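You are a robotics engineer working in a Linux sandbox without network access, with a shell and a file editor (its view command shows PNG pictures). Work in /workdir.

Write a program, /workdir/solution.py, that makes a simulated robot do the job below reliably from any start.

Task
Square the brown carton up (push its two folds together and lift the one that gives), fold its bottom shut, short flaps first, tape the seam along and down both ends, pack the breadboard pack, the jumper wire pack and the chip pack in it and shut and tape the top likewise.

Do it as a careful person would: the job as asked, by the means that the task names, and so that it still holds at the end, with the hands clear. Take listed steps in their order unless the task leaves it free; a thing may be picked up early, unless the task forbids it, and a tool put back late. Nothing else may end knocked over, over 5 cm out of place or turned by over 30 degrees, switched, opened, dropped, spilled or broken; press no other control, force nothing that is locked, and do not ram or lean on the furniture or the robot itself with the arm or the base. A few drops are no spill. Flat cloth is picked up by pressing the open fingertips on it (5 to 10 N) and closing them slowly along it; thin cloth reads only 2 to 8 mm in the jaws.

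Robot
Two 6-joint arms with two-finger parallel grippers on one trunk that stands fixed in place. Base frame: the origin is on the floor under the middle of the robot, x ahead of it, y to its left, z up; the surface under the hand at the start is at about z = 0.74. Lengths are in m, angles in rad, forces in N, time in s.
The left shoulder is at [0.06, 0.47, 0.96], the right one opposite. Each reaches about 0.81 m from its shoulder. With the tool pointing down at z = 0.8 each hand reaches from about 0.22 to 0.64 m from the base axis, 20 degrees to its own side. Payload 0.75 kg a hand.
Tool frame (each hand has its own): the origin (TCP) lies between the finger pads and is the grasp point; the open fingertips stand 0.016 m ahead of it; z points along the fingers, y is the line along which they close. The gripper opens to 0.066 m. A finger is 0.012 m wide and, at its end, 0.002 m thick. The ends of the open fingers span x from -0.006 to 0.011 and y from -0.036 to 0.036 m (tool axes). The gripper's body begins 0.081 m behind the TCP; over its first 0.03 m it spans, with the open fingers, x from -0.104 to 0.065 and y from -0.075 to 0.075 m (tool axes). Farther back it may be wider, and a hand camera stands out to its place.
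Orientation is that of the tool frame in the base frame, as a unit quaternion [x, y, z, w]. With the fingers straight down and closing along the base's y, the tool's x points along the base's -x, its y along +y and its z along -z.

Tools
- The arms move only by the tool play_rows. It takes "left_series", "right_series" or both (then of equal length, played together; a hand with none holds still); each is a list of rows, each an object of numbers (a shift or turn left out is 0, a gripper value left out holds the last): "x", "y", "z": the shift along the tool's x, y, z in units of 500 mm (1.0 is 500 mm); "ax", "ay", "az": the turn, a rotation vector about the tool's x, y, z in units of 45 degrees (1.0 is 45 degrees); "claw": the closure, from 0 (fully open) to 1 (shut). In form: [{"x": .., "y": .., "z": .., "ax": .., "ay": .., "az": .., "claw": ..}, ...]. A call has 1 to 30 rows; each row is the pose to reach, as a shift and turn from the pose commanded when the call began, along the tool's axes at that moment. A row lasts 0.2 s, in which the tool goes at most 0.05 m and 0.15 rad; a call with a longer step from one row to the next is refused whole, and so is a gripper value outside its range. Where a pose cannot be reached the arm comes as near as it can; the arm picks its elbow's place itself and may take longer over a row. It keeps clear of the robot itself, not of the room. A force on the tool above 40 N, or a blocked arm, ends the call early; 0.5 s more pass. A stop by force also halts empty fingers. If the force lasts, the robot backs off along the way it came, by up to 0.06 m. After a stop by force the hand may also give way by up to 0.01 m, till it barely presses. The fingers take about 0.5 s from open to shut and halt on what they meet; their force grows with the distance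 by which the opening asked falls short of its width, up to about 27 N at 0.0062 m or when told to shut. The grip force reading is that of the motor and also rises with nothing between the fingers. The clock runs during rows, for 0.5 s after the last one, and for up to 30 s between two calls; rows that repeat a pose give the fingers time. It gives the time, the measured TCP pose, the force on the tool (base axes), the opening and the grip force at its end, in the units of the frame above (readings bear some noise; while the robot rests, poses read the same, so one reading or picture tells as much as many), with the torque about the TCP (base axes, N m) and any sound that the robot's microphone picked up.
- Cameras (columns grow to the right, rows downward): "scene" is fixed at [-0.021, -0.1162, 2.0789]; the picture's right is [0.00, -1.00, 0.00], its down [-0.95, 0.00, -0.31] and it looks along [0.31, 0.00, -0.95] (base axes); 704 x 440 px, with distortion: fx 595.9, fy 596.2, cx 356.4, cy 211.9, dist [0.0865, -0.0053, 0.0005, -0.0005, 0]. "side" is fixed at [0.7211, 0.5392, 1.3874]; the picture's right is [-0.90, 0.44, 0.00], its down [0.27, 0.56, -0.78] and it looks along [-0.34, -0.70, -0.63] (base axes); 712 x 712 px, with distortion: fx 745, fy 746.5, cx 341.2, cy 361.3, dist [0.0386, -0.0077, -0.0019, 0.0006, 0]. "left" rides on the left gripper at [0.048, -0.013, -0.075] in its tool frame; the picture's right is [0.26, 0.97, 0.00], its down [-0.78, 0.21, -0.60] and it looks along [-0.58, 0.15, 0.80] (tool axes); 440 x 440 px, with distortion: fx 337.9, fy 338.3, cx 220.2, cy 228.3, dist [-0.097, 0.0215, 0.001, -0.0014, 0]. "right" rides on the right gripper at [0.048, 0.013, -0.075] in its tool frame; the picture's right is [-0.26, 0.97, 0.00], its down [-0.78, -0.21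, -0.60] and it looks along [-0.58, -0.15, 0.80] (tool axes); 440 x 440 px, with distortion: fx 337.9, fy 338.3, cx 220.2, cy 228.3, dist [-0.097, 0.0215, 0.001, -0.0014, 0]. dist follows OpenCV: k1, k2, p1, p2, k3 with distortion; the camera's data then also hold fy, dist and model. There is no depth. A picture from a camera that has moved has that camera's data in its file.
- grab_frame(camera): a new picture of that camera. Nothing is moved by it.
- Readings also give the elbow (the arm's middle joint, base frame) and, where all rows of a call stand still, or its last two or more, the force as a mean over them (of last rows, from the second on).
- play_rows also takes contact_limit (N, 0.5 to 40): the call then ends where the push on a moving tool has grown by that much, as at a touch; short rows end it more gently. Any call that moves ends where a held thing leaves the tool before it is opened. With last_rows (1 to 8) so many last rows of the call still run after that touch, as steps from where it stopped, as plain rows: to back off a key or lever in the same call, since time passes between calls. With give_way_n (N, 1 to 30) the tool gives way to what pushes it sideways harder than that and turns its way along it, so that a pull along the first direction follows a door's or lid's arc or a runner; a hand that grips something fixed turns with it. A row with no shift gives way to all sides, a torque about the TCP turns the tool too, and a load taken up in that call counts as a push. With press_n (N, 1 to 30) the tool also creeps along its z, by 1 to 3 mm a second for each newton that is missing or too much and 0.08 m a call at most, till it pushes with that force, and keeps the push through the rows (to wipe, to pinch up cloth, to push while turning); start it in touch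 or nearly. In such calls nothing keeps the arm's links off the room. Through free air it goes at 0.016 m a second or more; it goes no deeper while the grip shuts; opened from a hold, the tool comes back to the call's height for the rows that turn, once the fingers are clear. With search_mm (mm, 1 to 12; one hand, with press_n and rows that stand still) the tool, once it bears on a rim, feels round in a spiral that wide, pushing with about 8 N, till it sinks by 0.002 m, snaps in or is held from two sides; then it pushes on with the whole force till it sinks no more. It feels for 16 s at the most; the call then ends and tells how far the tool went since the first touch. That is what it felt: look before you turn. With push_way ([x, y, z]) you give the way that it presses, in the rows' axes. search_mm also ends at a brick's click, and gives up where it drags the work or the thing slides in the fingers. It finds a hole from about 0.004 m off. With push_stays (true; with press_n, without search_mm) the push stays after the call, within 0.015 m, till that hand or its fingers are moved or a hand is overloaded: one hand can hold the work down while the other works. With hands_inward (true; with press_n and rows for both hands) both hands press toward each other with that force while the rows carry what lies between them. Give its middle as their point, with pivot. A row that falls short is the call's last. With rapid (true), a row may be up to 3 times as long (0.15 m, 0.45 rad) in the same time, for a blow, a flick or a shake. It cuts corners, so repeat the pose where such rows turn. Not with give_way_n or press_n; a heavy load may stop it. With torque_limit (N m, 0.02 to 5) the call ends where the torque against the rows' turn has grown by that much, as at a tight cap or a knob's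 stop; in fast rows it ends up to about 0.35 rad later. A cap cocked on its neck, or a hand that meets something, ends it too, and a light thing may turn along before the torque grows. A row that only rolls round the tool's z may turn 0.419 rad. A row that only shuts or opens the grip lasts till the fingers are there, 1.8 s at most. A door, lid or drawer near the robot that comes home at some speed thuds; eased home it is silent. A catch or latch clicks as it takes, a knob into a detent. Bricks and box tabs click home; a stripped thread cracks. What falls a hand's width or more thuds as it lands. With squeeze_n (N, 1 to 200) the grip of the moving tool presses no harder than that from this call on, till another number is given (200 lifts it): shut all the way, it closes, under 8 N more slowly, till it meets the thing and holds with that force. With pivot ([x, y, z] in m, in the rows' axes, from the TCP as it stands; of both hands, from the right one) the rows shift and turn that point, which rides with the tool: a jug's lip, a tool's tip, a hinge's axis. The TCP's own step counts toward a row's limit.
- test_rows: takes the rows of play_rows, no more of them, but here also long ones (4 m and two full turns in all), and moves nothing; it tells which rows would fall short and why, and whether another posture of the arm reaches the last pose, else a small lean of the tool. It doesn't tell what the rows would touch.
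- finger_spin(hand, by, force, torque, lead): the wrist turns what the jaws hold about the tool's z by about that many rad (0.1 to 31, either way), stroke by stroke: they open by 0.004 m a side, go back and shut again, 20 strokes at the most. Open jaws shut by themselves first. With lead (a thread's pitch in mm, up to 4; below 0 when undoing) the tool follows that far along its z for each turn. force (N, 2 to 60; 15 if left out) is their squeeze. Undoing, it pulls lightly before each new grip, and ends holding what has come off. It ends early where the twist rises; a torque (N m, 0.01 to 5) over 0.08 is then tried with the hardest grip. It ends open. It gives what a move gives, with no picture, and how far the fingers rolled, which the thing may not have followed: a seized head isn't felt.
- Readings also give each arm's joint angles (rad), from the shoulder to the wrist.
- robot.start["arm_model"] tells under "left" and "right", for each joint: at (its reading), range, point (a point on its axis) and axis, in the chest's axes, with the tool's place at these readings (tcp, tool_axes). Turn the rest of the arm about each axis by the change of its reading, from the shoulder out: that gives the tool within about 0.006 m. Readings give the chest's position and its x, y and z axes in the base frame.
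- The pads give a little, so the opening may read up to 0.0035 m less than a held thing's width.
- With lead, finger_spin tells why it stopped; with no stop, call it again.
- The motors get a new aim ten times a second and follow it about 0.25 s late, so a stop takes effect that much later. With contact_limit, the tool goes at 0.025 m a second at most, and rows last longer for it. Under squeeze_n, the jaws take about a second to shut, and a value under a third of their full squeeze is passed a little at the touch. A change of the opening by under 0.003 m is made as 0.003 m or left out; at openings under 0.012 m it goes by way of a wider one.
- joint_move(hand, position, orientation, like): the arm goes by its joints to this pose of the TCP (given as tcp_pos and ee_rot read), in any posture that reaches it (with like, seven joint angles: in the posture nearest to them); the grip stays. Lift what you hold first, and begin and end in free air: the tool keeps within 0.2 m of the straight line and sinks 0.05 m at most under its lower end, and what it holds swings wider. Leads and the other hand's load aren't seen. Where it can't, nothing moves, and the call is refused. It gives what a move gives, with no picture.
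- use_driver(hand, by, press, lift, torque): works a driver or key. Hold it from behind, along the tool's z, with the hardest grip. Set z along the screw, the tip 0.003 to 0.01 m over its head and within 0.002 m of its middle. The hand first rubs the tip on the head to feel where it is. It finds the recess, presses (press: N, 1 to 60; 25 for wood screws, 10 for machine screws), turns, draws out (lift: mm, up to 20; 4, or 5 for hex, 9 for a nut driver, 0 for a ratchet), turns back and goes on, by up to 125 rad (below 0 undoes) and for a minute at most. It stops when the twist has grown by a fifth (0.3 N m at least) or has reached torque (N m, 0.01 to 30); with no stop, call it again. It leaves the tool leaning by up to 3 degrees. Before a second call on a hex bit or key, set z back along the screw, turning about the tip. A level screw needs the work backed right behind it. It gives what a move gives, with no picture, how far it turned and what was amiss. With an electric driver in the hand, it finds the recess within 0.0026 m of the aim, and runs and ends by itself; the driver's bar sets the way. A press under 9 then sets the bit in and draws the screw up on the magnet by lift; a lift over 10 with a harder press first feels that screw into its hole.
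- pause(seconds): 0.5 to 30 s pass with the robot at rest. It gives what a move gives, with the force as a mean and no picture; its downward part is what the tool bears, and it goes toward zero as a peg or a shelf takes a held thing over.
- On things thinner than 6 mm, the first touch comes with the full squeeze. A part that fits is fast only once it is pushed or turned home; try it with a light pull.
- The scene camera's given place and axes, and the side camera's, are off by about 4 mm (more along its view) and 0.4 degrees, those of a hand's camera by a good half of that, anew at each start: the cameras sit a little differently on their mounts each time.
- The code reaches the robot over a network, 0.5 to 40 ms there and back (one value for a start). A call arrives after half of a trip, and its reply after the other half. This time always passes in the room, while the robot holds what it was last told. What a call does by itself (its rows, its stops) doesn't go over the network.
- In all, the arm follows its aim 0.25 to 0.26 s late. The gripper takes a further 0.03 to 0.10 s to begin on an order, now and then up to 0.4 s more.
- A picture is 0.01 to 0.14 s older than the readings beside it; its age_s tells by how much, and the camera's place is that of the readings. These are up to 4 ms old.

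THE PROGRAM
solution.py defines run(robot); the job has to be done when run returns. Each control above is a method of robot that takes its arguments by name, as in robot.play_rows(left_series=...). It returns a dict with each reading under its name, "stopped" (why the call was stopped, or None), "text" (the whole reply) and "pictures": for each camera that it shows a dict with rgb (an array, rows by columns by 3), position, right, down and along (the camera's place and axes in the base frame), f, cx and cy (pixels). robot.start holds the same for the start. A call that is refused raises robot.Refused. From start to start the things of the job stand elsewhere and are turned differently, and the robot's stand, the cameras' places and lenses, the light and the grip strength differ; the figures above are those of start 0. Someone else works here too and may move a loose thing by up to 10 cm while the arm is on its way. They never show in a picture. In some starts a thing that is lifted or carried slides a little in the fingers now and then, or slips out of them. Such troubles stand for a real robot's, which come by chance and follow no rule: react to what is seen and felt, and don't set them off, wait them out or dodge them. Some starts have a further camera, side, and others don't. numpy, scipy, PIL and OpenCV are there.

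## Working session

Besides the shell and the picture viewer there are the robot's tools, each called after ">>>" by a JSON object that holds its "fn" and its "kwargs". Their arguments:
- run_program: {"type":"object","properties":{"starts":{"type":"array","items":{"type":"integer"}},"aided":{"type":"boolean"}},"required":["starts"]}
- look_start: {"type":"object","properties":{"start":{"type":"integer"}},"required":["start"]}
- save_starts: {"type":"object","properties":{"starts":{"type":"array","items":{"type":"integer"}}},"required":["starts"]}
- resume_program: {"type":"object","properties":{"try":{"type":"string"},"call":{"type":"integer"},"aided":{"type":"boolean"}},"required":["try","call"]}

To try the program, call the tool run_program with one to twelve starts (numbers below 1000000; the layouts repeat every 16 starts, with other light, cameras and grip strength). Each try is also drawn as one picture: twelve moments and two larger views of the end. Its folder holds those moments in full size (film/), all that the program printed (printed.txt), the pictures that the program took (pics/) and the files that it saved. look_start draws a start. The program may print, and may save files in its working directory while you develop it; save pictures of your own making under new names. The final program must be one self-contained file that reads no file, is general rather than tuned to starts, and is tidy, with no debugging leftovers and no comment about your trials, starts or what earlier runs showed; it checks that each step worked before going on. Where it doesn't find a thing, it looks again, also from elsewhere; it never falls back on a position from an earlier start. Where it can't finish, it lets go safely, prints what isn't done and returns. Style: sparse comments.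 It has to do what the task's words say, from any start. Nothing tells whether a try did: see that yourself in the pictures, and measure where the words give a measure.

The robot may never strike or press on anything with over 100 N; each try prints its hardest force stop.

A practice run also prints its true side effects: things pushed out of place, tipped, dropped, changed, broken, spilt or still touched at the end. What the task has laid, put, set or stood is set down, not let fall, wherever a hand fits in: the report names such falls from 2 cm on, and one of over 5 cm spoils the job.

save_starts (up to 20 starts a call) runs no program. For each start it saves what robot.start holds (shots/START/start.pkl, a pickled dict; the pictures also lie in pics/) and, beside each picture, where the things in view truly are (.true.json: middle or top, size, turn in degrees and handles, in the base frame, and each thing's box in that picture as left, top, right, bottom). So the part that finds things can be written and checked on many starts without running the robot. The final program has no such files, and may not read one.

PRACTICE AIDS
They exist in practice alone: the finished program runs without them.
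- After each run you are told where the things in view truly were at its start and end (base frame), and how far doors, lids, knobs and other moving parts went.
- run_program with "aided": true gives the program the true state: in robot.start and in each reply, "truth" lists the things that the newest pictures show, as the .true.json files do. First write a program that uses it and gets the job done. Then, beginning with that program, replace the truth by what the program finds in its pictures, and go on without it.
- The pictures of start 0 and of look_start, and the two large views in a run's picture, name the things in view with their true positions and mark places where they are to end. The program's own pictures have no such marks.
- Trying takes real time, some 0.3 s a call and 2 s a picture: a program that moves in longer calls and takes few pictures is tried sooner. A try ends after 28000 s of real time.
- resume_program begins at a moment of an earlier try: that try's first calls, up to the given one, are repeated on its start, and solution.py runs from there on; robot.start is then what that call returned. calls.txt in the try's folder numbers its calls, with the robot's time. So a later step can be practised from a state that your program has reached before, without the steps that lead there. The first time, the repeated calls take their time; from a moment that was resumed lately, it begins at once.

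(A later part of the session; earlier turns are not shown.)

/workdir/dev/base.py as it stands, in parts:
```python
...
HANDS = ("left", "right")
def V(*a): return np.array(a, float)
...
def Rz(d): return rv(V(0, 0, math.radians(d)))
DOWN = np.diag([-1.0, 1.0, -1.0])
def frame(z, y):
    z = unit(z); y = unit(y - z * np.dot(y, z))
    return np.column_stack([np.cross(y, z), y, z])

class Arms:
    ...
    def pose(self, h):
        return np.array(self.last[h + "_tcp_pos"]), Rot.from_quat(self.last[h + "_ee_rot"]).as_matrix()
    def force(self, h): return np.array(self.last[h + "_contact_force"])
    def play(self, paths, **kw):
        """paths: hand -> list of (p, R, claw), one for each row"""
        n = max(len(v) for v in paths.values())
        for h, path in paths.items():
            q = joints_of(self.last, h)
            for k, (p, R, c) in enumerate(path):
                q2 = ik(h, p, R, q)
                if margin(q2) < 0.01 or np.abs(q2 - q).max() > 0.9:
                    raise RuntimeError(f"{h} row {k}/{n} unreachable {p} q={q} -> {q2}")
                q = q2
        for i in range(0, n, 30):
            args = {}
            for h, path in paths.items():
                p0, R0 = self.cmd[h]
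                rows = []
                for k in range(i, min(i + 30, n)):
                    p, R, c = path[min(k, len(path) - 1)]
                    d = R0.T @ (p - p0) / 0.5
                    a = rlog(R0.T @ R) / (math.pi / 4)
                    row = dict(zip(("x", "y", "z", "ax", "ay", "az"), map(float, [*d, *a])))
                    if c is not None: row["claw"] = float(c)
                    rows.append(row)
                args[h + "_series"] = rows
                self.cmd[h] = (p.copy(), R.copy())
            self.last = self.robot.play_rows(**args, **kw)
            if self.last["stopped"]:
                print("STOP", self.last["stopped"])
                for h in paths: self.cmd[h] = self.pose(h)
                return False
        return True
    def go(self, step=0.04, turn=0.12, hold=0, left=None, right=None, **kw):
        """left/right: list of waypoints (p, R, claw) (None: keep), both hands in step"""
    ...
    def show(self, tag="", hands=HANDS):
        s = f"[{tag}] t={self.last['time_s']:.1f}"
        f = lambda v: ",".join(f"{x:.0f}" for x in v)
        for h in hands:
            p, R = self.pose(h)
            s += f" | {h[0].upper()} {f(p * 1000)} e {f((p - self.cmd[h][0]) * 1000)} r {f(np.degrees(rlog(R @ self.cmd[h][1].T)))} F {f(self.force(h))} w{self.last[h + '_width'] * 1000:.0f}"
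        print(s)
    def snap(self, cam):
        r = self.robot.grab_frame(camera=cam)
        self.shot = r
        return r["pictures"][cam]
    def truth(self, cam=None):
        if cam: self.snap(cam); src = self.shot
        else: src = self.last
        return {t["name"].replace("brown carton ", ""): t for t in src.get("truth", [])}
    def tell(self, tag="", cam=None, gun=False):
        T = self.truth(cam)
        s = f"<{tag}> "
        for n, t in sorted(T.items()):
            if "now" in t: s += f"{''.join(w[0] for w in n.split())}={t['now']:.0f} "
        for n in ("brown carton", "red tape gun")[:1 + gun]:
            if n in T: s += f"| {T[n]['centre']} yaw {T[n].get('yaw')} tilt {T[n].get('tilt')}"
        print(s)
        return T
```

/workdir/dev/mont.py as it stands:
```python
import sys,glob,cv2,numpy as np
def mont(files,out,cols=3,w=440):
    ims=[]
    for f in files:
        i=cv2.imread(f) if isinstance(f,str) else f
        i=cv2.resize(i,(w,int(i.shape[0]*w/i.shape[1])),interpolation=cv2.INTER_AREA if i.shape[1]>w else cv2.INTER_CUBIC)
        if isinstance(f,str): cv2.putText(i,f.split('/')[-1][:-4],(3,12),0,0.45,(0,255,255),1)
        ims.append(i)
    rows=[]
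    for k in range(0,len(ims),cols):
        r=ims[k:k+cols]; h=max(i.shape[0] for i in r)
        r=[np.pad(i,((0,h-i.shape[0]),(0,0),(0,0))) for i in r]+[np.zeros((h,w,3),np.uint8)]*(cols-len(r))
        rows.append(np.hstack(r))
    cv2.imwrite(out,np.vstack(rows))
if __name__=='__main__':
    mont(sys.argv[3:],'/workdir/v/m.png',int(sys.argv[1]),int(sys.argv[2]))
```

View /workdir/v/m.png

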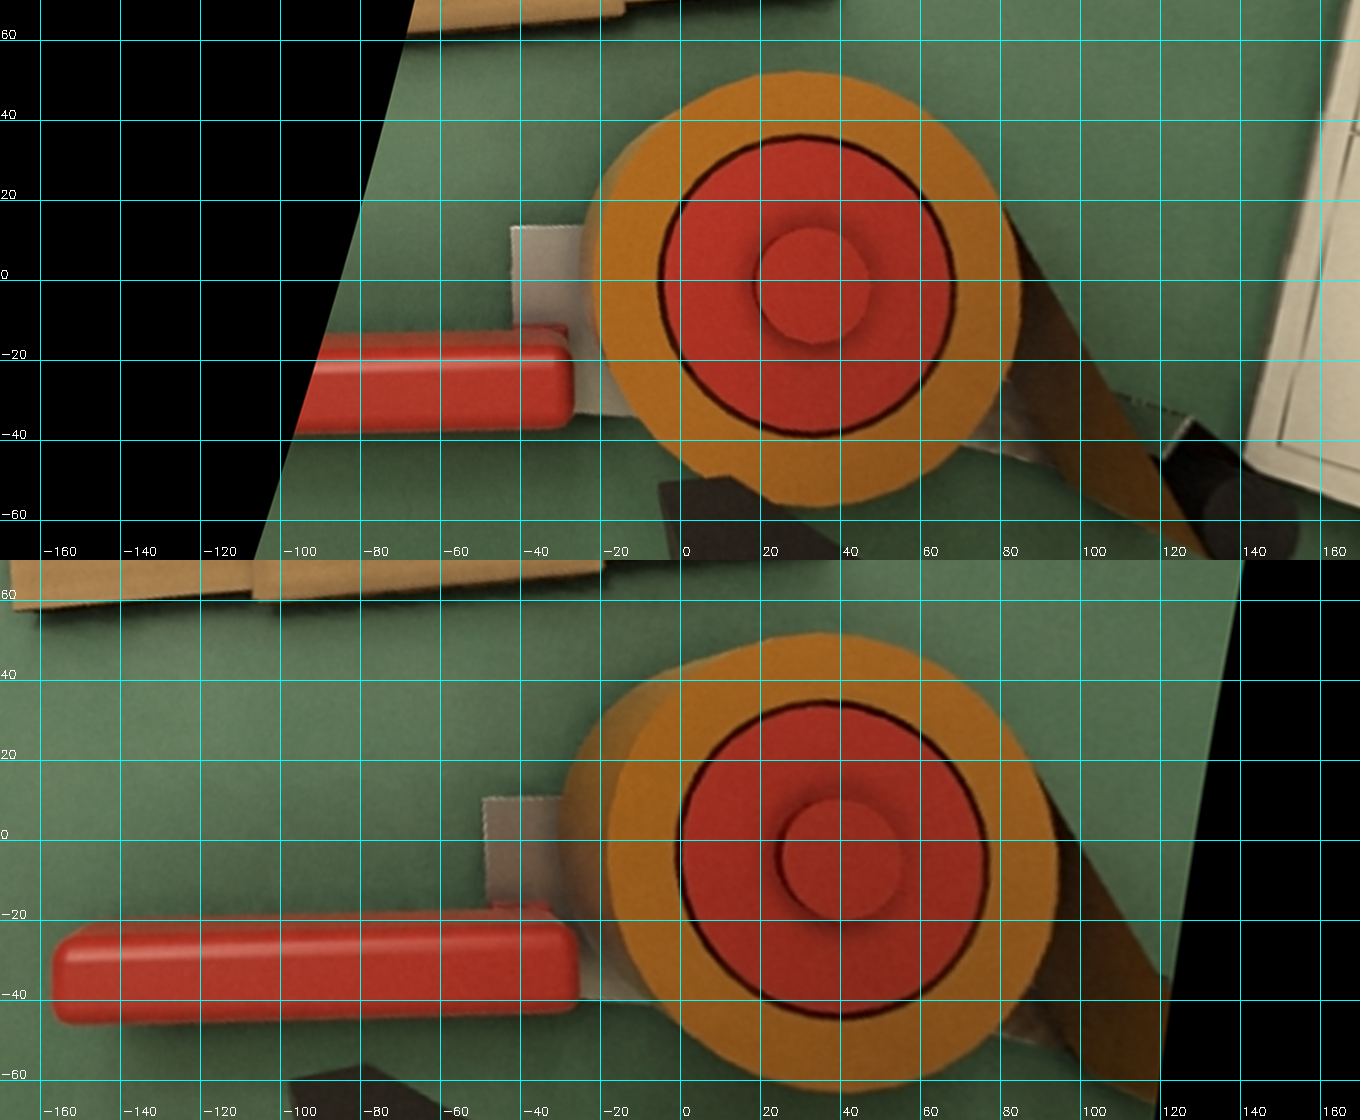

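```bash
cd /workdir
cat > dev/e2.py <<'EOF'
def run(robot):
    A = Arms(robot)
    W = Rz(17); O = V(0.415,-0.155,0.74)
    P = lambda x,y,z: O+W@V(x,y,z)
    def RLt(d): t=math.radians(d); return W@frame(V(0,-math.sin(t),-math.cos(t)), V(1,0,0))
    def RRt(d): t=math.radians(d); return W@frame(V(0,math.sin(t),-math.cos(t)), V(-1,0,0))
    def T(tip,R): return (tip-0.012*R[:,2],R)
    RL, RR = RLt(38), RRt(22)
    A.go(left=T(P(0,0.15,0.15),RL), right=T(P(0,-0.26,0.15),RR))
    A.go(left=T(P(0,0.122,0.03),RL), right=T(P(0,-0.26,0.03),RR)); A.show('low')
    A.go(left=T(P(0,0.122,0.0),RL), right=T(P(0,-0.26,-0.002),RR),step=0.006); A.show('down')
    A.go(left=T(P(0,0.105,0.0),RL), right=T(P(0,-0.236,-0.002),RR),step=0.004); A.show('push'); A.tell('','side')
    for th in (5,10,20,35,50,70,90,105,120):
        r = 0.132 if th<40 else 0.125
        t=math.radians(th)
        RR = RRt(min(22+th,50)); RL=RLt(min(38+th/4,55))
        A.go(right=T(P(0,-0.1-r*math.cos(t),r*math.sin(t)),RR),left=T(P(0,0.105,0),RL),step=0.008); A.show(th); A.tell(th,'side' if th in(20,90) else None)
    A.tell('over','side')
    A.go(right=(A.cmd['right'][0]+W@V(0,-0.13,0.03),),step=0.015); A.tell('released')
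    A.go(left=(A.cmd['left'][0]+W@V(0,0.06,0.08),),step=0.015); A.tell('released')
    A.last=robot.pause(seconds=10); A.tell('10s','side')
EOF
./mk dev/base.py dev/kin.py dev/e2.py
```

```text
(no output)
```

>>> {"fn": "run_program", "kwargs": {"starts": [1], "aided": true}}

```text
start 1: the program ran to its end; ended at 37 s after 21 calls; force stops 0; side effects: kit carton right is still touched; picture: runs/008_start1/film.png
truly, at the start (base frame, m): brown carton middle [0.415, -0.155, 0.742], turned -73.0 degrees; breadboard pack middle [0.439, 0.085, 0.75], turned 136.0 degrees; brown carton inside top [0.373, -0.168, 0.813], turned -73.0 degrees; jumper wire pack middle [0.254, -0.019, 0.753], turned 93.0 degrees; chip pack middle [0.602, 0.031, 0.752], turned -34.0 degrees; brown carton left bottom flap middle [0.327, -0.15, 0.748], turned to 0.0 degrees (shut 90.0, open 0.0); brown carton front bottom flap middle [0.333, -0.18, 0.742], turned to 0.0 degrees (shut 90.0, open 0.0); brown carton back bottom flap middle [0.374, -0.314, 0.751], turned to 0.0 degrees (shut 90.0, open 0.0); brown carton left wall middle [0.406, -0.126, 0.748], turned to 2.0 degrees (shut 90.0, open 0.0); brown carton back wall middle [0.456, -0.288, 0.751], turned to 178.0 degrees (shut 90.0, open 0.0); brown carton left top flap middle [0.485, -0.102, 0.748], turned to 0.0 degrees (shut 90.0, open 0.0); brown carton front top flap middle [0.498, -0.129, 0.742], turned to 0.0 degrees (shut 90.0, open 0.0); brown carton back top flap middle [0.539, -0.263, 0.751], turned to 0.0 degrees (shut 90.0, open 0.0); red meter lead middle [0.57, 0.358, 0.806]; black meter lead middle [0.577, 0.356, 0.806]; red tape gun middle [0.521, -0.517, 0.769], turned 12.0 degrees
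truly, at the end (base frame, m): brown carton middle [0.417, -0.154, 0.775], turned -74.0 degrees; breadboard pack middle [0.439, 0.085, 0.75], turned 136.0 degrees; brown carton inside top [0.368, -0.144, 0.842], turned -74.0 degrees; jumper wire pack middle [0.254, -0.019, 0.753], turned 93.0 degrees; chip pack middle [0.602, 0.031, 0.752], turned -34.0 degrees; brown carton right wall middle [0.457, -0.287, 0.863], turned to 32.3 degrees (shut 90.0, open 0.0); brown carton back wall middle [0.442, -0.236, 0.888], turned to 147.7 degrees (shut 90.0, open 0.0); brown carton right top flap middle [0.536, -0.263, 0.863], turned to -0.0 degrees (shut 90.0, open 0.0); brown carton right bottom flap middle [0.378, -0.31, 0.863], turned to -0.0 degrees (shut 90.0, open 0.0); brown carton back top flap middle [0.524, -0.211, 0.888], turned to 0.0 degrees (shut 90.0, open 0.0); brown carton left wall middle [0.402, -0.103, 0.8], turned to 32.3 degrees (shut 90.0, open 0.0); brown carton back bottom flap middle [0.359, -0.26, 0.888], turned to 0.0 degrees (shut 90.0, open 0.0); brown carton left bottom flap middle [0.323, -0.126, 0.8], turned to 0.0 degrees (shut 90.0, open 0.0); brown carton left top flap middle [0.481, -0.08, 0.8], turned to 0.0 degrees (shut 90.0, open 0.0); brown carton front bottom flap middle [0.335, -0.178, 0.775], turned to 0.2 degrees (shut 90.0, open 0.0); brown carton front top flap middle [0.5, -0.129, 0.775], turned to 0.1 degrees (shut 90.0, open 0.0)
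truly, parts that move: brown carton left bottom flap turns from 90 (shut) to 0 (open) degrees: 0 at the start, 0 to 0 on the way, 0 at the end; brown carton front bottom flap turns from 90 (shut) to 0 (open) degrees: 0 at the start, 0 to 0.2 on the way, 0.2 at the end; brown carton back bottom flap turns from 90 (shut) to 0 (open) degrees: 0 at the start, 0 to 0 on the way, 0 at the end; brown carton left wall turns from 90 (shut) to 0 (open) degrees: 2 at the start, 2 to 64.8 on the way, 32.3 at the end; brown carton back wall turns from 90 (shut) to 0 (open) degrees: 178 at the start, 115.2 to 178 on the way, 147.7 at the end; brown carton left top flap turns from 90 (shut) to 0 (open) degrees: 0 at the start, 0 to 0 on the way, 0 at the end; brown carton front top flap turns from 90 (shut) to 0 (open) degrees: 0 at the start, 0 to 0.1 on the way, 0.1 at the end; brown carton back top flap turns from 90 (shut) to 0 (open) degrees: 0 at the start, 0 to 0 on the way, 0 at the end
 | [0.416, -0.156, 0.742] yaw -73.0 tilt 0
[5] t=10.0 | L 388,-48,762 e 6,-1,13 r -1,-1,-0 F -4,10,12 w66 | R 488,-396,763 e 4,-15,1 r -0,-1,-0 F 1,-8,0 w66
<5> bbf=0 btf=0 bw=178 fbf=0 ftf=-0 lbf=0 ltf=0 lw=2 | [0.416, -0.157, 0.743] yaw -73.0 tilt 1
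[10] t=11.1 | L 389,-49,762 e 7,-2,13 r -1,-1,-0 F -6,15,18 w66 | R 488,-398,775 e 4,-17,2 r -0,-1,-0 F 0,-8,1 w66
<10> bbf=0 btf=0 bw=178 fbf=0 ftf=-0 lbf=0 ltf=0 lw=2 | [0.416, -0.157, 0.747] yaw -73.0 tilt 3
[20] t=12.3 | L 389,-50,763 e 7,-3,14 r -1,-1,-0 F -7,16,19 w66 | R 487,-397,795 e 4,-20,1 r -0,-1,-1 F 1,-10,2 w66
<20> bbf=0 btf=0 bw=178 fbf=0 ftf=-0 lbf=0 ltf=0 lw=2 | [0.415, -0.158, 0.754] yaw -73.0 tilt 7
[35] t=13.9 | L 390,-50,765 e 9,-4,17 r -1,-1,0 F -6,14,16 w66 | R 486,-393,820 e 8,-30,-3 r -0,-1,-2 F 2,-12,2 w66
<35> bbf=0 btf=0 bw=178 fbf=0 ftf=-0 lbf=0 ltf=0 lw=2 | [0.415, -0.156, 0.762] yaw -73.0 tilt 12
[50] t=15.4 | L 392,-49,766 e 11,-4,18 r -2,-1,1 F -4,11,14 w66 | R 486,-388,841 e 16,-52,-3 r -0,-2,-5 F 8,-19,4 w66
<50> bbf=0 btf=0 bw=178 fbf=0 ftf=-0 lbf=0 ltf=0 lw=2 | [0.415, -0.154, 0.767] yaw -73.0 tilt 15
[70] t=17.1 | L 394,-47,766 e 13,-2,19 r -2,-1,1 F -6,16,18 w66 | R 473,-326,873 e 13,-25,8 r 1,-0,-3 F 0,-11,15 w66
<70> bbf=-0 btf=-0 bw=115 fbf=0 ftf=0 lbf=0 ltf=0 lw=65 | [0.418, -0.157, 0.742] yaw -72.0 tilt 0
[90] t=18.9 | L 388,-51,766 e 6,-6,19 r -2,-0,1 F -1,3,12 w66 | R 448,-259,871 e 2,0,-2 r 0,-0,0 F 1,0,0 w66
<90> bbf=-0 btf=-0 bw=143 fbf=0 ftf=0 lbf=0 ltf=0 lw=37 rbf=-0 rtf=-0 rw=37 | [0.415, -0.148, 0.79] yaw -73.0 tilt 29
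[105] t=20.4 | L 388,-51,766 e 6,-6,19 r -2,-0,1 F -1,2,10 w66 | R 439,-231,866 e 1,-2,-2 r 0,0,0 F 2,-1,0 w66
<105> bbf=-0 btf=-0 bw=146 fbf=0 ftf=0 lbf=0 ltf=0 lw=34 rbf=-0 rtf=-0 rw=34 | [0.413, -0.141, 0.802] yaw -72.0 tilt 38
[120] t=22.0 | L 388,-51,766 e 7,-6,19 r -2,-0,1 F -7,10,17 w66 | R 447,-233,862 e 19,-33,6 r -0,-0,-3 F -1,-22,14 w66
<120> bbf=-0 btf=-0 bw=146 fbf=0 ftf=0 lbf=0 ltf=0 lw=34 rbf=-0 rtf=-0 rw=34 | [0.418, -0.141, 0.8] yaw -71.0 tilt 36
<over> bbf=-0 btf=-0 bw=146 fbf=0 ftf=0 lbf=0 ltf=0 lw=34 rbf=-0 rtf=-0 rw=34 | [0.418, -0.141, 0.8] yaw -71.0 tilt 36
<released> bbf=-0 btf=-0 bw=148 fbf=0 ftf=0 lbf=0 ltf=0 lw=32 rbf=-0 rtf=-0 rw=32 | [0.417, -0.154, 0.775] yaw -74.0 tilt 20
<released> bbf=-0 btf=-0 bw=148 fbf=0 ftf=0 lbf=0 ltf=0 lw=32 rbf=-0 rtf=-0 rw=32 | [0.417, -0.154, 0.775] yaw -74.0 tilt 19
<10s> bbf=0 btf=0 bw=148 fbf=0 ftf=0 lbf=0 ltf=0 lw=32 rbf=-0 rtf=-0 rw=32 | [0.417, -0.154, 0.775] yaw -74.0 tilt 19
```

```bash
cd /workdir; cat > mm <<'EOF'
#!/bin/bash
# mm cols width pattern... : montage of the newest run's pictures (without the start's)
cd /workdir; rm -f v/m.png; R=${RUN:-$(ls -d runs/* | tail -1)}; c=$1; w=$2; shift 2; f=""
for p in "$@"; do f="$f $(ls $R/pics/$p.png | grep -v /000_)"; done
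python3 dev/mont.py $c $w $f
EOF
./mm 3 430 '*_side'
```

```text
(no output)
```

View /workdir/v/m.png

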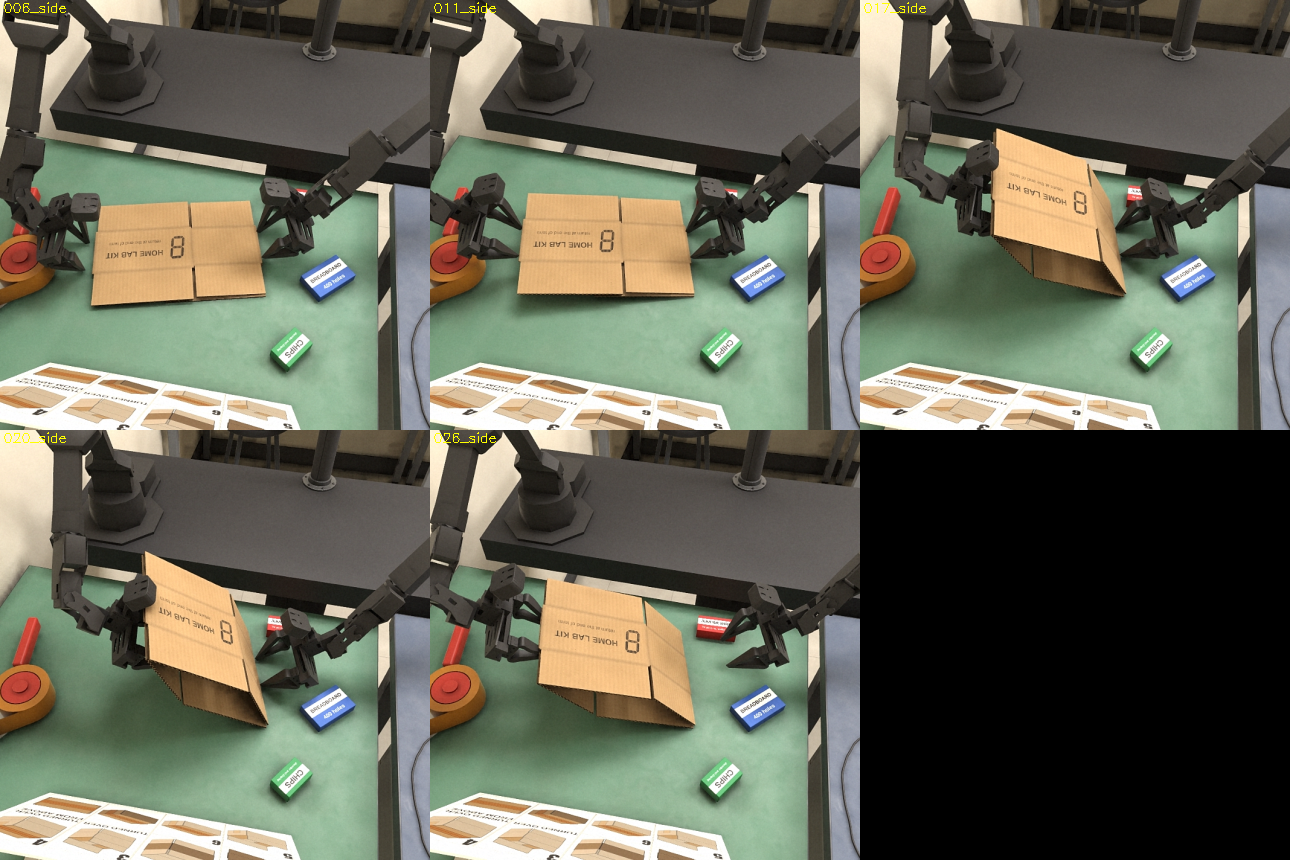

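```bash
cd /workdir; python3 - <<'EOF'
s=open('/workdir/dev/base.py').read()
a=s.index("    def tell(")
s=s[:a]+'''    def tell(self, tag="", cam=None, gun=False, hands=(), keys=None):
        T = self.truth(cam)
        s = f"<{tag}> "
        for n, t in sorted(T.items()):
            k = ''.join(w[0] for w in n.split())
            if "now" in t and (k == "lw" or (k[-1] == "f" and abs(t["now"]) > 0.9) or (k == "rw" and "left wall" not in T)): s += f"{k}={t['now']:.0f} "
        f = lambda v: ",".join(f"{x:.0f}" for x in v)
        for n in ("brown carton", "red tape gun")[:1 + gun]:
            if n in T: s += f"| {f(np.array(T[n]['centre']) * 1000)} y{T[n].get('yaw'):.0f} t{T[n].get('tilt')} "
        for h in hands:
            p, R = self.pose(h)
            s += f"| {h[0].upper()} e {f((p - self.cmd[h][0]) * 1000)} F {f(self.force(h))} "
        print(s)
        return T
'''
open('/workdir/dev/base.py','w').write(s)
EOF
cat > dev/e2.py <<'EOF'
def run(robot):
    A = Arms(robot)
    W = Rz(17); O = V(0.415,-0.155,0.74)
    P = lambda x,y,z: O+W@V(x,y,z)
    def RLt(d): t=math.radians(d); return W@frame(V(0,-math.sin(t),-math.cos(t)), V(1,0,0))
    def RRt(d): t=math.radians(d); return W@frame(V(0,math.sin(t),-math.cos(t)), V(-1,0,0))
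    def T(tip,R): return (tip-0.012*R[:,2],R)
    RL, RR = RLt(38), RRt(22)
    A.go(left=T(P(0,0.15,0.15),RL), right=T(P(0,-0.26,0.15),RR))
    A.go(left=T(P(0,0.122,0.03),RL), right=T(P(0,-0.26,0.03),RR))
    A.go(left=T(P(0,0.122,0.006),RL), right=T(P(0,-0.26,0.002),RR),step=0.006)
    A.go(left=T(P(0,0.100,0.006),RL), right=T(P(0,-0.240,0.002),RR),step=0.004); A.tell('push','side',hands=HANDS)
    A.go(right=T(P(0,-0.238,0.04),RR),step=0.005); A.tell('lift',hands=HANDS)
    for k in range(1,9):
        A.go(right=T(P(0,-0.238+0.005*k,0.04),RR),left=T(P(0,0.100-0.002*k,0.006),RL),step=0.003); tr=A.tell(k,hands=HANDS)
        if tr['left wall']['now']>6: break
    A.tell('pop','side')
    for th in (30,45,60,75,90,100,110,120,125):
        r = 0.147
        t=math.radians(th)
        RR = RRt(max(22-th/4,5)); RL=RLt(min(38+th/8,52))
        A.go(right=T(P(0,-0.1-r*math.cos(t)-0.003,r*math.sin(t)-0.008-th/120*0.012),RR),left=T(P(0,0.104,0.008+max(0,th-80)*0.0003),RL),step=0.008); A.tell(th,'side' if th in(90,125) else None,hands=HANDS)
    for th in (110,95,80):
        t=math.radians(th)
        A.go(right=T(P(0,-0.1-r*math.cos(t)-0.003,r*math.sin(t)-0.02),RR),step=0.008); A.tell(th,hands=HANDS)
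    A.go(right=(A.cmd['right'][0]+W@V(0,-0.08,0.05),),step=0.015); A.tell('released')
    A.go(left=(A.cmd['left'][0]+W@V(0,0.06,0.08),),step=0.015); A.tell('released')
    A.last=robot.pause(seconds=10); A.tell('10s','side')
EOF
./mk dev/base.py dev/kin.py dev/e2.py
```

```text
(no output)
```

>>> {"fn": "run_program", "kwargs": {"starts": [1], "aided": true}}

```text
start 1: the program ran to its end; ended at 53 s after 33 calls; force stops 1, the hardest at 40 N; side effects: none; picture: runs/009_start1/film.png
truly, at the start (base frame, m): brown carton middle [0.415, -0.155, 0.742], turned -73.0 degrees; breadboard pack middle [0.439, 0.085, 0.75], turned 136.0 degrees; brown carton inside top [0.373, -0.168, 0.813], turned -73.0 degrees; jumper wire pack middle [0.254, -0.019, 0.753], turned 93.0 degrees; chip pack middle [0.602, 0.031, 0.752], turned -34.0 degrees; brown carton left bottom flap middle [0.327, -0.15, 0.748], turned to 0.0 degrees (shut 90.0, open 0.0); brown carton front bottom flap middle [0.333, -0.18, 0.742], turned to 0.0 degrees (shut 90.0, open 0.0); brown carton back bottom flap middle [0.374, -0.314, 0.751], turned to 0.0 degrees (shut 90.0, open 0.0); brown carton left wall middle [0.406, -0.126, 0.748], turned to 2.0 degrees (shut 90.0, open 0.0); brown carton back wall middle [0.456, -0.288, 0.751], turned to 178.0 degrees (shut 90.0, open 0.0); brown carton left top flap middle [0.485, -0.102, 0.748], turned to 0.0 degrees (shut 90.0, open 0.0); brown carton front top flap middle [0.498, -0.129, 0.742], turned to 0.0 degrees (shut 90.0, open 0.0); brown carton back top flap middle [0.539, -0.263, 0.751], turned to 0.0 degrees (shut 90.0, open 0.0); red meter lead middle [0.57, 0.358, 0.806]; black meter lead middle [0.577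, 0.356, 0.806]; red tape gun middle [0.521, -0.517, 0.769], turned 12.0 degrees
truly, at the end (base frame, m): brown carton middle [0.421, -0.174, 0.742], turned -72.0 degrees; breadboard pack middle [0.439, 0.085, 0.75], turned 136.0 degrees; brown carton inside top [0.379, -0.188, 0.813], turned -72.0 degrees; jumper wire pack middle [0.254, -0.019, 0.753], turned 93.0 degrees; chip pack middle [0.602, 0.031, 0.752], turned -34.0 degrees; brown carton back wall middle [0.464, -0.307, 0.751], turned to 178.0 degrees (shut 90.0, open 0.0); brown carton left wall middle [0.412, -0.145, 0.748], turned to 2.0 degrees (shut 90.0, open 0.0); brown carton back bottom flap middle [0.382, -0.334, 0.75], turned to 0.1 degrees (shut 90.0, open 0.0); brown carton right top flap middle [0.552, -0.31, 0.744], turned to -0.1 degrees (shut 90.0, open 0.0); brown carton back top flap middle [0.547, -0.281, 0.75], turned to 0.1 degrees (shut 90.0, open 0.0); brown carton left bottom flap middle [0.334, -0.171, 0.748], turned to 0.0 degrees (shut 90.0, open 0.0); brown carton left top flap middle [0.491, -0.12, 0.748], turned to 0.0 degrees (shut 90.0, open 0.0); red tape gun middle [0.521, -0.517, 0.769], turned 12.0 degrees; brown carton front bottom flap middle [0.339, -0.201, 0.742], turned to 0.1 degrees (shut 90.0, open 0.0); brown carton front top flap middle [0.504, -0.147, 0.742], turned to 0.0 degrees (shut 90.0, open 0.0); carton leaflet middle [0.803, -0.162, 0.873], turned -87.0 degrees
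truly, parts that move: brown carton left bottom flap turns from 90 (shut) to 0 (open) degrees: 0 at the start, 0 to 0 on the way, 0 at the end; brown carton front bottom flap turns from 90 (shut) to 0 (open) degrees: 0 at the start, 0 to 0.1 on the way, 0.1 at the end; brown carton back bottom flap turns from 90 (shut) to 0 (open) degrees: 0 at the start, 0 to 0.1 on the way, 0.1 at the end; brown carton left wall turns from 90 (shut) to 0 (open) degrees: 2 at the start, 2 to 2.2 on the way, 2 at the end; brown carton back wall turns from 90 (shut) to 0 (open) degrees: 178 at the start, 177.8 to 178 on the way, 178 at the end; brown carton left top flap turns from 90 (shut) to 0 (open) degrees: 0 at the start, 0 to 0 on the way, 0 at the end; brown carton front top flap turns from 90 (shut) to 0 (open) degrees: 0 at the start, 0 to 0 on the way, 0 at the end; brown carton back top flap turns from 90 (shut) to 0 (open) degrees: 0 at the start, 0 to 0.1 on the way, 0.1 at the end
<push> lw=2 | 417,-160,742 y-72 t0 | L e 4,2,6 F -2,4,3 | R e 8,-16,4 F 1,-6,9 
<lift> lw=2 | 416,-160,749 y-72 t4 | L e 4,2,6 F -2,7,6 | R e 2,-11,-8 F 4,-5,-2 
<1> lw=2 | 416,-160,749 y-72 t4 | L e 3,3,6 F -5,11,8 | R e 3,-16,-7 F 5,-6,-2 
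<2> lw=2 | 416,-160,749 y-72 t4 | L e 3,4,6 F -8,14,10 | R e 5,-21,-8 F 6,-8,-3 
<3> lw=2 | 416,-162,749 y-73 t4 | L e 4,5,6 F -10,20,14 | R e 7,-27,-7 F 6,-11,-1 
<4> lw=2 | 416,-163,749 y-73 t4 | L e 3,6,6 F -13,24,16 | R e 7,-32,-6 F 7,-13,-1 
<5> lw=2 | 417,-163,749 y-73 t4 | L e 3,7,6 F -11,22,16 | R e 9,-37,-6 F 6,-13,-1 
<6> lw=2 | 418,-164,749 y-73 t4 | L e 3,8,6 F -14,27,18 | R e 12,-43,-6 F 8,-17,-1 
STOP stopped in row 2 (left hand): the force on the tool passed its limit at 40 N (the readings are from after the stop); the commanded pose is now the measured one
<7> lw=2 | 418,-166,749 y-73 t4 | L e 0,0,0 F -1,2,4 | R e 0,0,0 F -0,-1,-0 
<8> lw=2 | 421,-173,742 y-72 t0 | L e 4,2,7 F -3,4,4 | R e -2,-1,-6 F 0,-0,-2 
<pop> lw=2 | 421,-173,742 y-72 t0 
<30> lw=2 | 421,-174,742 y-72 t0 | L e 1,-6,5 F 2,-5,3 | R e -4,3,-10 F 0,0,-2 
<45> lw=2 | 421,-174,742 y-72 t0 | L e 0,-6,6 F 1,-3,3 | R e 0,0,-7 F 4,0,-1 
<60> lw=2 | 421,-174,742 y-72 t0 | L e 1,-6,8 F 1,-4,4 | R e -2,-1,-9 F 1,-1,-2 
<75> lw=2 | 421,-174,742 y-72 t0 | L e 2,-6,8 F 2,-5,4 | R e -4,-3,-10 F 0,0,-1 
<90> lw=2 | 421,-174,742 y-72 t0 | L e 2,-5,6 F 1,-3,2 | R e -2,-1,-4 F -0,0,-2 
<100> lw=2 | 421,-174,742 y-72 t0 | L e 2,-4,3 F 2,-5,0 | R e -1,-1,1 F -2,-1,-1 
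<110> lw=2 | 421,-174,742 y-72 t0 | L e 2,-2,1 F 2,-5,1 | R e -2,-3,1 F -2,-2,1 
<120> lw=2 | 421,-174,742 y-72 t0 | L e 1,-2,-2 F 2,-4,-0 | R e -0,-2,2 F -2,-1,0 
<125> lw=2 | 421,-174,742 y-72 t0 | L e 1,-1,-3 F 3,-4,-1 | R e -1,-1,1 F -1,-2,0 
<110> lw=2 | 421,-174,742 y-72 t0 | L e 1,-1,-3 F 2,-4,-1 | R e 0,1,-8 F 2,2,-1 
<95> lw=2 | 421,-174,742 y-72 t0 | L e 1,-1,-3 F 2,-3,-0 | R e 2,2,-8 F 3,2,-1 
<80> lw=2 | 421,-174,742 y-72 t0 | L e 0,-1,-3 F 1,-2,0 | R e 0,-1,-7 F 4,2,-0 
<released> lw=2 | 421,-174,742 y-72 t0 
<released> lw=2 | 421,-174,742 y-72 t0 
<10s> lw=2 | 421,-174,742 y-72 t0
```

```bash
cd /workdir; ./mm 3 400 '*_side'
```

```text
(no output)
```

View /workdir/v/m.png

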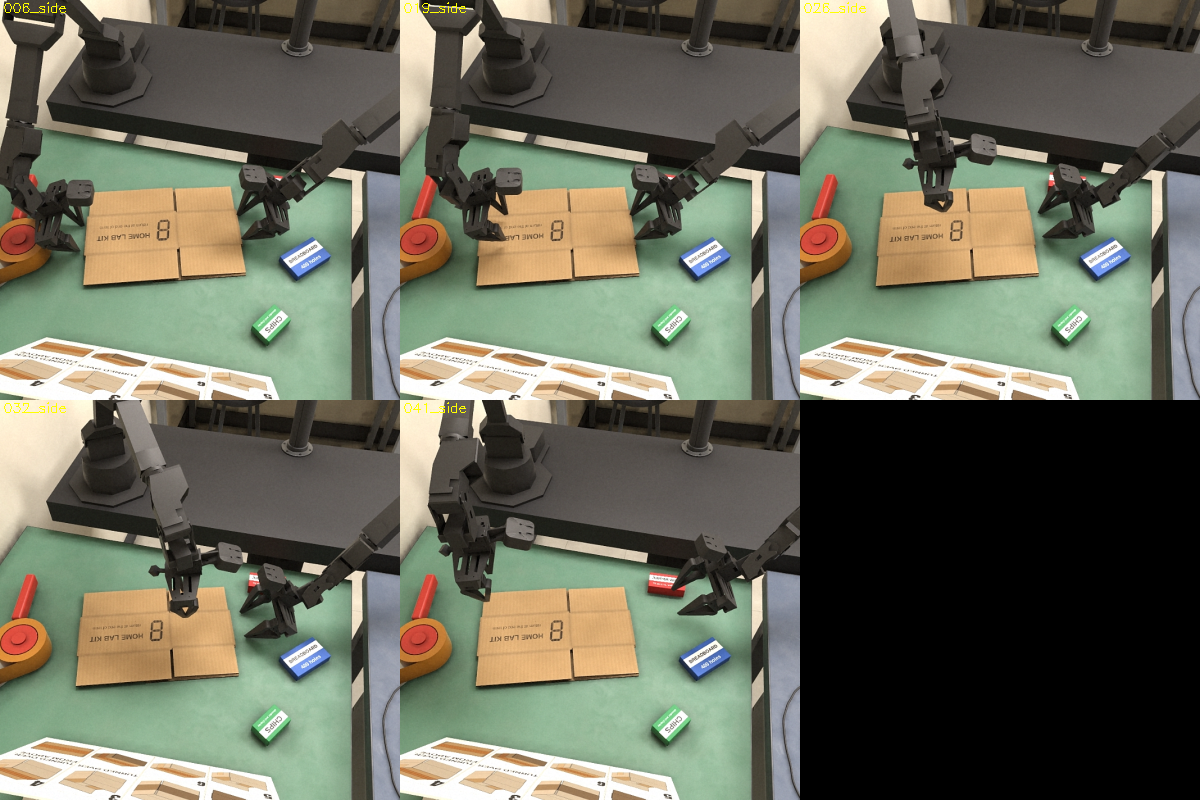

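```bash
cd /workdir; cat > dev/e2.py <<'EOF'
def run(robot):
    A = Arms(robot)
    W = Rz(17); O = V(0.415,-0.155,0.74)
    P = lambda x,y,z: O+W@V(x,y,z)
    def RLt(d): t=math.radians(d); return W@frame(V(0,-math.sin(t),-math.cos(t)), V(1,0,0))
    def RRt(d): t=math.radians(d); return W@frame(V(0,math.sin(t),-math.cos(t)), V(-1,0,0))
    def T(tip,R): return (tip-0.012*R[:,2],R)
    RL, RR = RLt(38), RRt(15)
    A.go(left=T(P(0,0.15,0.15),RL), right=T(P(0,-0.26,0.15),RR))
    A.go(left=T(P(0,0.122,0.03),RL), right=T(P(0,-0.26,0.03),RR))
    A.go(left=T(P(0,0.122,0.006),RL), right=T(P(0,-0.26,0.002),RR),step=0.006)
    A.go(left=T(P(0,0.100,0.006),RL), right=T(P(0,-0.230,0.002),RR),step=0.004); A.tell('push','side',hands=HANDS)
    A.snap('right'); A.snap('left');A.snap('side')
    A.go(right=T(P(0,-0.225,0.06),RR),left=T(P(0,0.100,0.025),RL),step=0.005); A.tell('lift',hands=HANDS)
    for k in range(1,14):
        if not A.go(right=T(P(-0.002*k,-0.225+0.007*k,0.06),RR),left=T(P(0,0.100-0.001*k,0.025+0.001*k),RL),step=0.003): break
        tr=A.tell(k,hands=HANDS); print(tr['left wall']['now'],end=' ')
        if tr['left wall']['now']>6: break
    A.tell('pop','side')
EOF
./mk dev/base.py dev/kin.py dev/e2.py
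```

```text
(no output)
```

>>> {"fn": "run_program", "kwargs": {"starts": [1], "aided": true}}

```text
start 1: the program ran to its end; ended at 21 s after 18 calls; force stops 0; side effects: kit carton right is still touched; kit carton left is still touched; picture: runs/010_start1/film.png
truly, at the start (base frame, m): brown carton middle [0.415, -0.155, 0.742], turned -73.0 degrees; breadboard pack middle [0.439, 0.085, 0.75], turned 136.0 degrees; brown carton inside top [0.373, -0.168, 0.813], turned -73.0 degrees; jumper wire pack middle [0.254, -0.019, 0.753], turned 93.0 degrees; chip pack middle [0.602, 0.031, 0.752], turned -34.0 degrees; brown carton left bottom flap middle [0.327, -0.15, 0.748], turned to 0.0 degrees (shut 90.0, open 0.0); brown carton front bottom flap middle [0.333, -0.18, 0.742], turned to 0.0 degrees (shut 90.0, open 0.0); brown carton back bottom flap middle [0.374, -0.314, 0.751], turned to 0.0 degrees (shut 90.0, open 0.0); brown carton left wall middle [0.406, -0.126, 0.748], turned to 2.0 degrees (shut 90.0, open 0.0); brown carton back wall middle [0.456, -0.288, 0.751], turned to 178.0 degrees (shut 90.0, open 0.0); brown carton left top flap middle [0.485, -0.102, 0.748], turned to 0.0 degrees (shut 90.0, open 0.0); brown carton front top flap middle [0.498, -0.129, 0.742], turned to 0.0 degrees (shut 90.0, open 0.0); brown carton back top flap middle [0.539, -0.263, 0.751], turned to 0.0 degrees (shut 90.0, open 0.0); red meter lead middle [0.57, 0.358, 0.806]; black meter lead middle [0.577, 0.356, 0.806]; red tape gun middle [0.521, -0.517, 0.769], turned 12.0 degrees
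truly, at the end (base frame, m): brown carton middle [0.41, -0.153, 0.757], turned -75.0 degrees; breadboard pack middle [0.439, 0.085, 0.75], turned 136.0 degrees; brown carton inside top [0.364, -0.153, 0.828], turned -75.0 degrees; jumper wire pack middle [0.254, -0.019, 0.753], turned 93.0 degrees; chip pack middle [0.602, 0.031, 0.752], turned -34.0 degrees; brown carton right wall middle [0.452, -0.315, 0.785], turned to 2.0 degrees (shut 90.0, open 0.0); brown carton left wall middle [0.402, -0.123, 0.758], turned to 2.0 degrees (shut 90.0, open 0.0); brown carton back wall middle [0.444, -0.285, 0.787], turned to 178.0 degrees (shut 90.0, open 0.0); brown carton right top flap middle [0.532, -0.294, 0.785], turned to -0.0 degrees (shut 90.0, open 0.0); brown carton left top flap middle [0.482, -0.102, 0.759], turned to 0.0 degrees (shut 90.0, open 0.0); brown carton left bottom flap middle [0.322, -0.143, 0.758], turned to 0.0 degrees (shut 90.0, open 0.0); brown carton back top flap middle [0.528, -0.263, 0.787], turned to 0.0 degrees (shut 90.0, open 0.0); brown carton back bottom flap middle [0.361, -0.307, 0.787], turned to 0.0 degrees (shut 90.0, open 0.0); brown carton front top flap middle [0.493, -0.131, 0.757], turned to 0.0 degrees (shut 90.0, open 0.0); brown carton front bottom flap middle [0.326, -0.174, 0.757], turned to 0.0 degrees (shut 90.0, open 0.0); red tape gun middle [0.521, -0.517, 0.769], turned 12.0 degrees
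truly, parts that move: brown carton left bottom flap turns from 90 (shut) to 0 (open) degrees: 0 at the start, 0 to 0 on the way, 0 at the end; brown carton front bottom flap turns from 90 (shut) to 0 (open) degrees: 0 at the start, 0 to 0 on the way, 0 at the end; brown carton back bottom flap turns from 90 (shut) to 0 (open) degrees: 0 at the start, 0 to 0 on the way, 0 at the end; brown carton left wall turns from 90 (shut) to 0 (open) degrees: 2 at the start, 2 to 2 on the way, 2 at the end; brown carton back wall turns from 90 (shut) to 0 (open) degrees: 178 at the start, 178 to 178 on the way, 178 at the end; brown carton left top flap turns from 90 (shut) to 0 (open) degrees: 0 at the start, 0 to 0 on the way, 0 at the end; brown carton front top flap turns from 90 (shut) to 0 (open) degrees: 0 at the start, 0 to 0 on the way, 0 at the end; brown carton back top flap turns from 90 (shut) to 0 (open) degrees: 0 at the start, 0 to 0 on the way, 0 at the end
<push> lw=2 | 416,-159,742 y-72 t0 | L e 4,3,6 F -2,4,3 | R e 10,-22,4 F 2,-8,9 
<lift> lw=2 | 414,-156,756 y-73 t8 | L e 2,6,-13 F 2,2,-1 | R e 3,-17,-8 F 4,-6,-2 
<1> lw=2 | 413,-155,756 y-73 t8 | L e 2,7,-14 F -1,4,0 | R e 5,-22,-6 F 5,-8,0 
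2.0 <2> lw=2 | 412,-155,756 y-74 t8 | L e 1,9,-15 F -1,6,1 | R e 8,-28,-6 F 5,-9,0 
2.0 <3> lw=2 | 411,-155,756 y-74 t8 | L e 1,11,-16 F -3,8,2 | R e 9,-33,-5 F 6,-11,0 
2.0 <4> lw=2 | 411,-154,756 y-74 t9 | L e 1,12,-17 F -4,10,2 | R e 12,-39,-4 F 7,-14,1 
2.0 <5> lw=2 | 410,-153,757 y-75 t9 | L e 0,14,-18 F -5,13,3 | R e 13,-45,-3 F 7,-16,1 
2.0 <6> lw=2 | 410,-153,756 y-75 t8 | L e 0,15,-19 F -7,16,6 | R e 16,-50,-4 F 8,-18,0 
2.0 <7> lw=2 | 410,-152,757 y-75 t9 | L e 1,17,-19 F -8,19,3 | R e 18,-56,-4 F 9,-21,2 
2.0 STOP stopped in row 3 (right hand): the arm was blocked (hand on something outside); the commanded pose is now the measured one
<pop> lw=2 | 410,-153,757 y-75 t9
```

```bash
cd /workdir; ./mm 3 440 '*_right' '*_left' '0[12]*_side'
```

```text
(no output)
```

View /workdir/v/m.png

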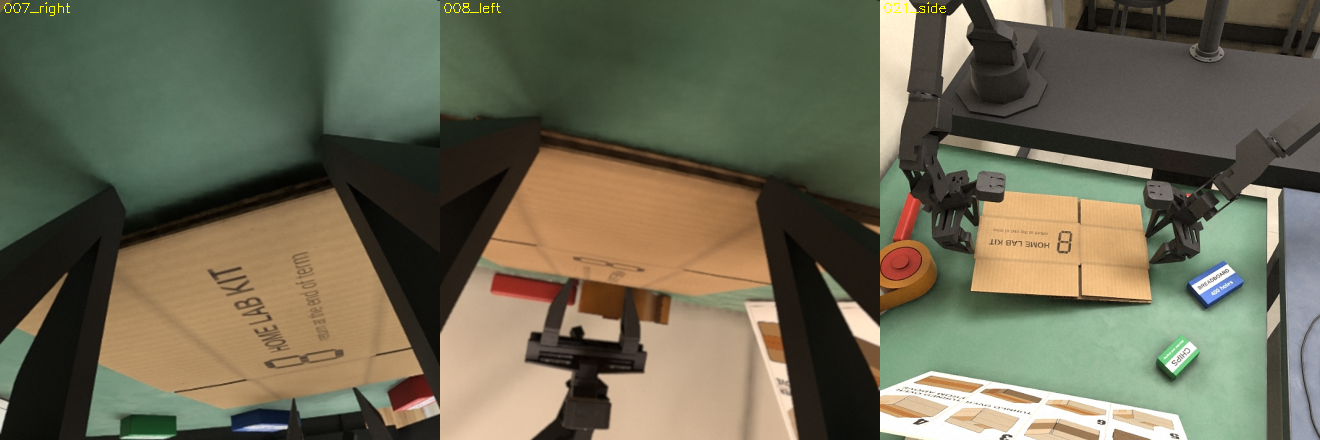

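```bash
cd /workdir; cat > dev/e2.py <<'EOF'
def run(robot):
    A = Arms(robot)
    A.go(left=(V(0.3,0.2,1.0),DOWN), right=(V(0.3,-0.4,1.0),DOWN))
    for tl,tr_,hl,hr in ((24,44,0,0),(24,44,0,0.003),(24,30,0,0.003),(30,44,0,0.0),(50,50,0,0),(15,25,0,0.002)):
        t=A.truth('scene')['brown carton']
        W = Rz(t['yaw']+90); O = V(*t['centre'][:2],0.74)
        P = lambda x,y,z: O+W@V(x,y,z)
        def RLt(d): t=math.radians(d); return W@frame(V(0,-math.sin(t),-math.cos(t)), V(1,0,0))
        def RRt(d): t=math.radians(d); return W@frame(V(0,math.sin(t),-math.cos(t)), V(-1,0,0))
        def T(tip,R): return (tip-0.012*R[:,2],R)
        RL, RR = RLt(tl), RRt(tr_)
        A.go(left=T(P(0,0.125,0.08),RL), right=T(P(0,-0.265,0.08),RR))
        A.go(left=T(P(0,0.125,0.025),RL), right=T(P(0,-0.265,0.025),RR))
        z={}; zc=0.025; hist=[]
        A.go(left=T(P(0,0.125,-0.006),RL), right=T(P(0,-0.265,-0.006),RR),step=0.004,hold=1); A.show('table')
        zl=A.pose('left')[0][2]-A.cmd['left'][0][2]-0.006+hl-0.002; zr=A.pose('right')[0][2]-A.cmd['right'][0][2]-0.006+hr-0.002
        A.go(left=T(P(0,0.100,zl),RL), right=T(P(0,-0.236,zr),RR),step=0.004); A.tell(f'push {tl} {tr_}',hands=HANDS)
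        A.go(right=T(P(0,-0.230,zr+0.035),RR),left=T(P(0,0.097,zl+0.004),RL),step=0.005)
        for k in range(1,8):
            if not A.go(right=T(P(0,-0.230+0.006*k,zr+0.035),RR),left=T(P(0,0.097-0.002*k,zl+0.004+0.0015*k),RL),step=0.003): break
            tr=A.truth(); print(tr['left wall']['now'],int(A.force('right')[1]),end='; ')
            if tr['left wall']['now']>6: break
        A.tell('end',hands=HANDS)
        if tr['left wall']['now']>6:
            A.snap('side'); break
        A.go(right=T(P(0,-0.235,zr+0.003),RR),left=T(P(0,0.1,zl+0.003),RL),step=0.01)
        A.go(left=[T(P(0,0.125,0.02),RL),T(P(0,0.125,0.1),RL)], right=[T(P(0,-0.265,0.02),RR),T(P(0,-0.265,0.1),RR)])
EOF
sed -i 's/print("STOP", self.last\["stopped"\])/print("STOP", self.last["stopped"][:75])/' dev/base.py
./mk dev/base.py dev/kin.py dev/e2.py
```

```text
(no output)
```

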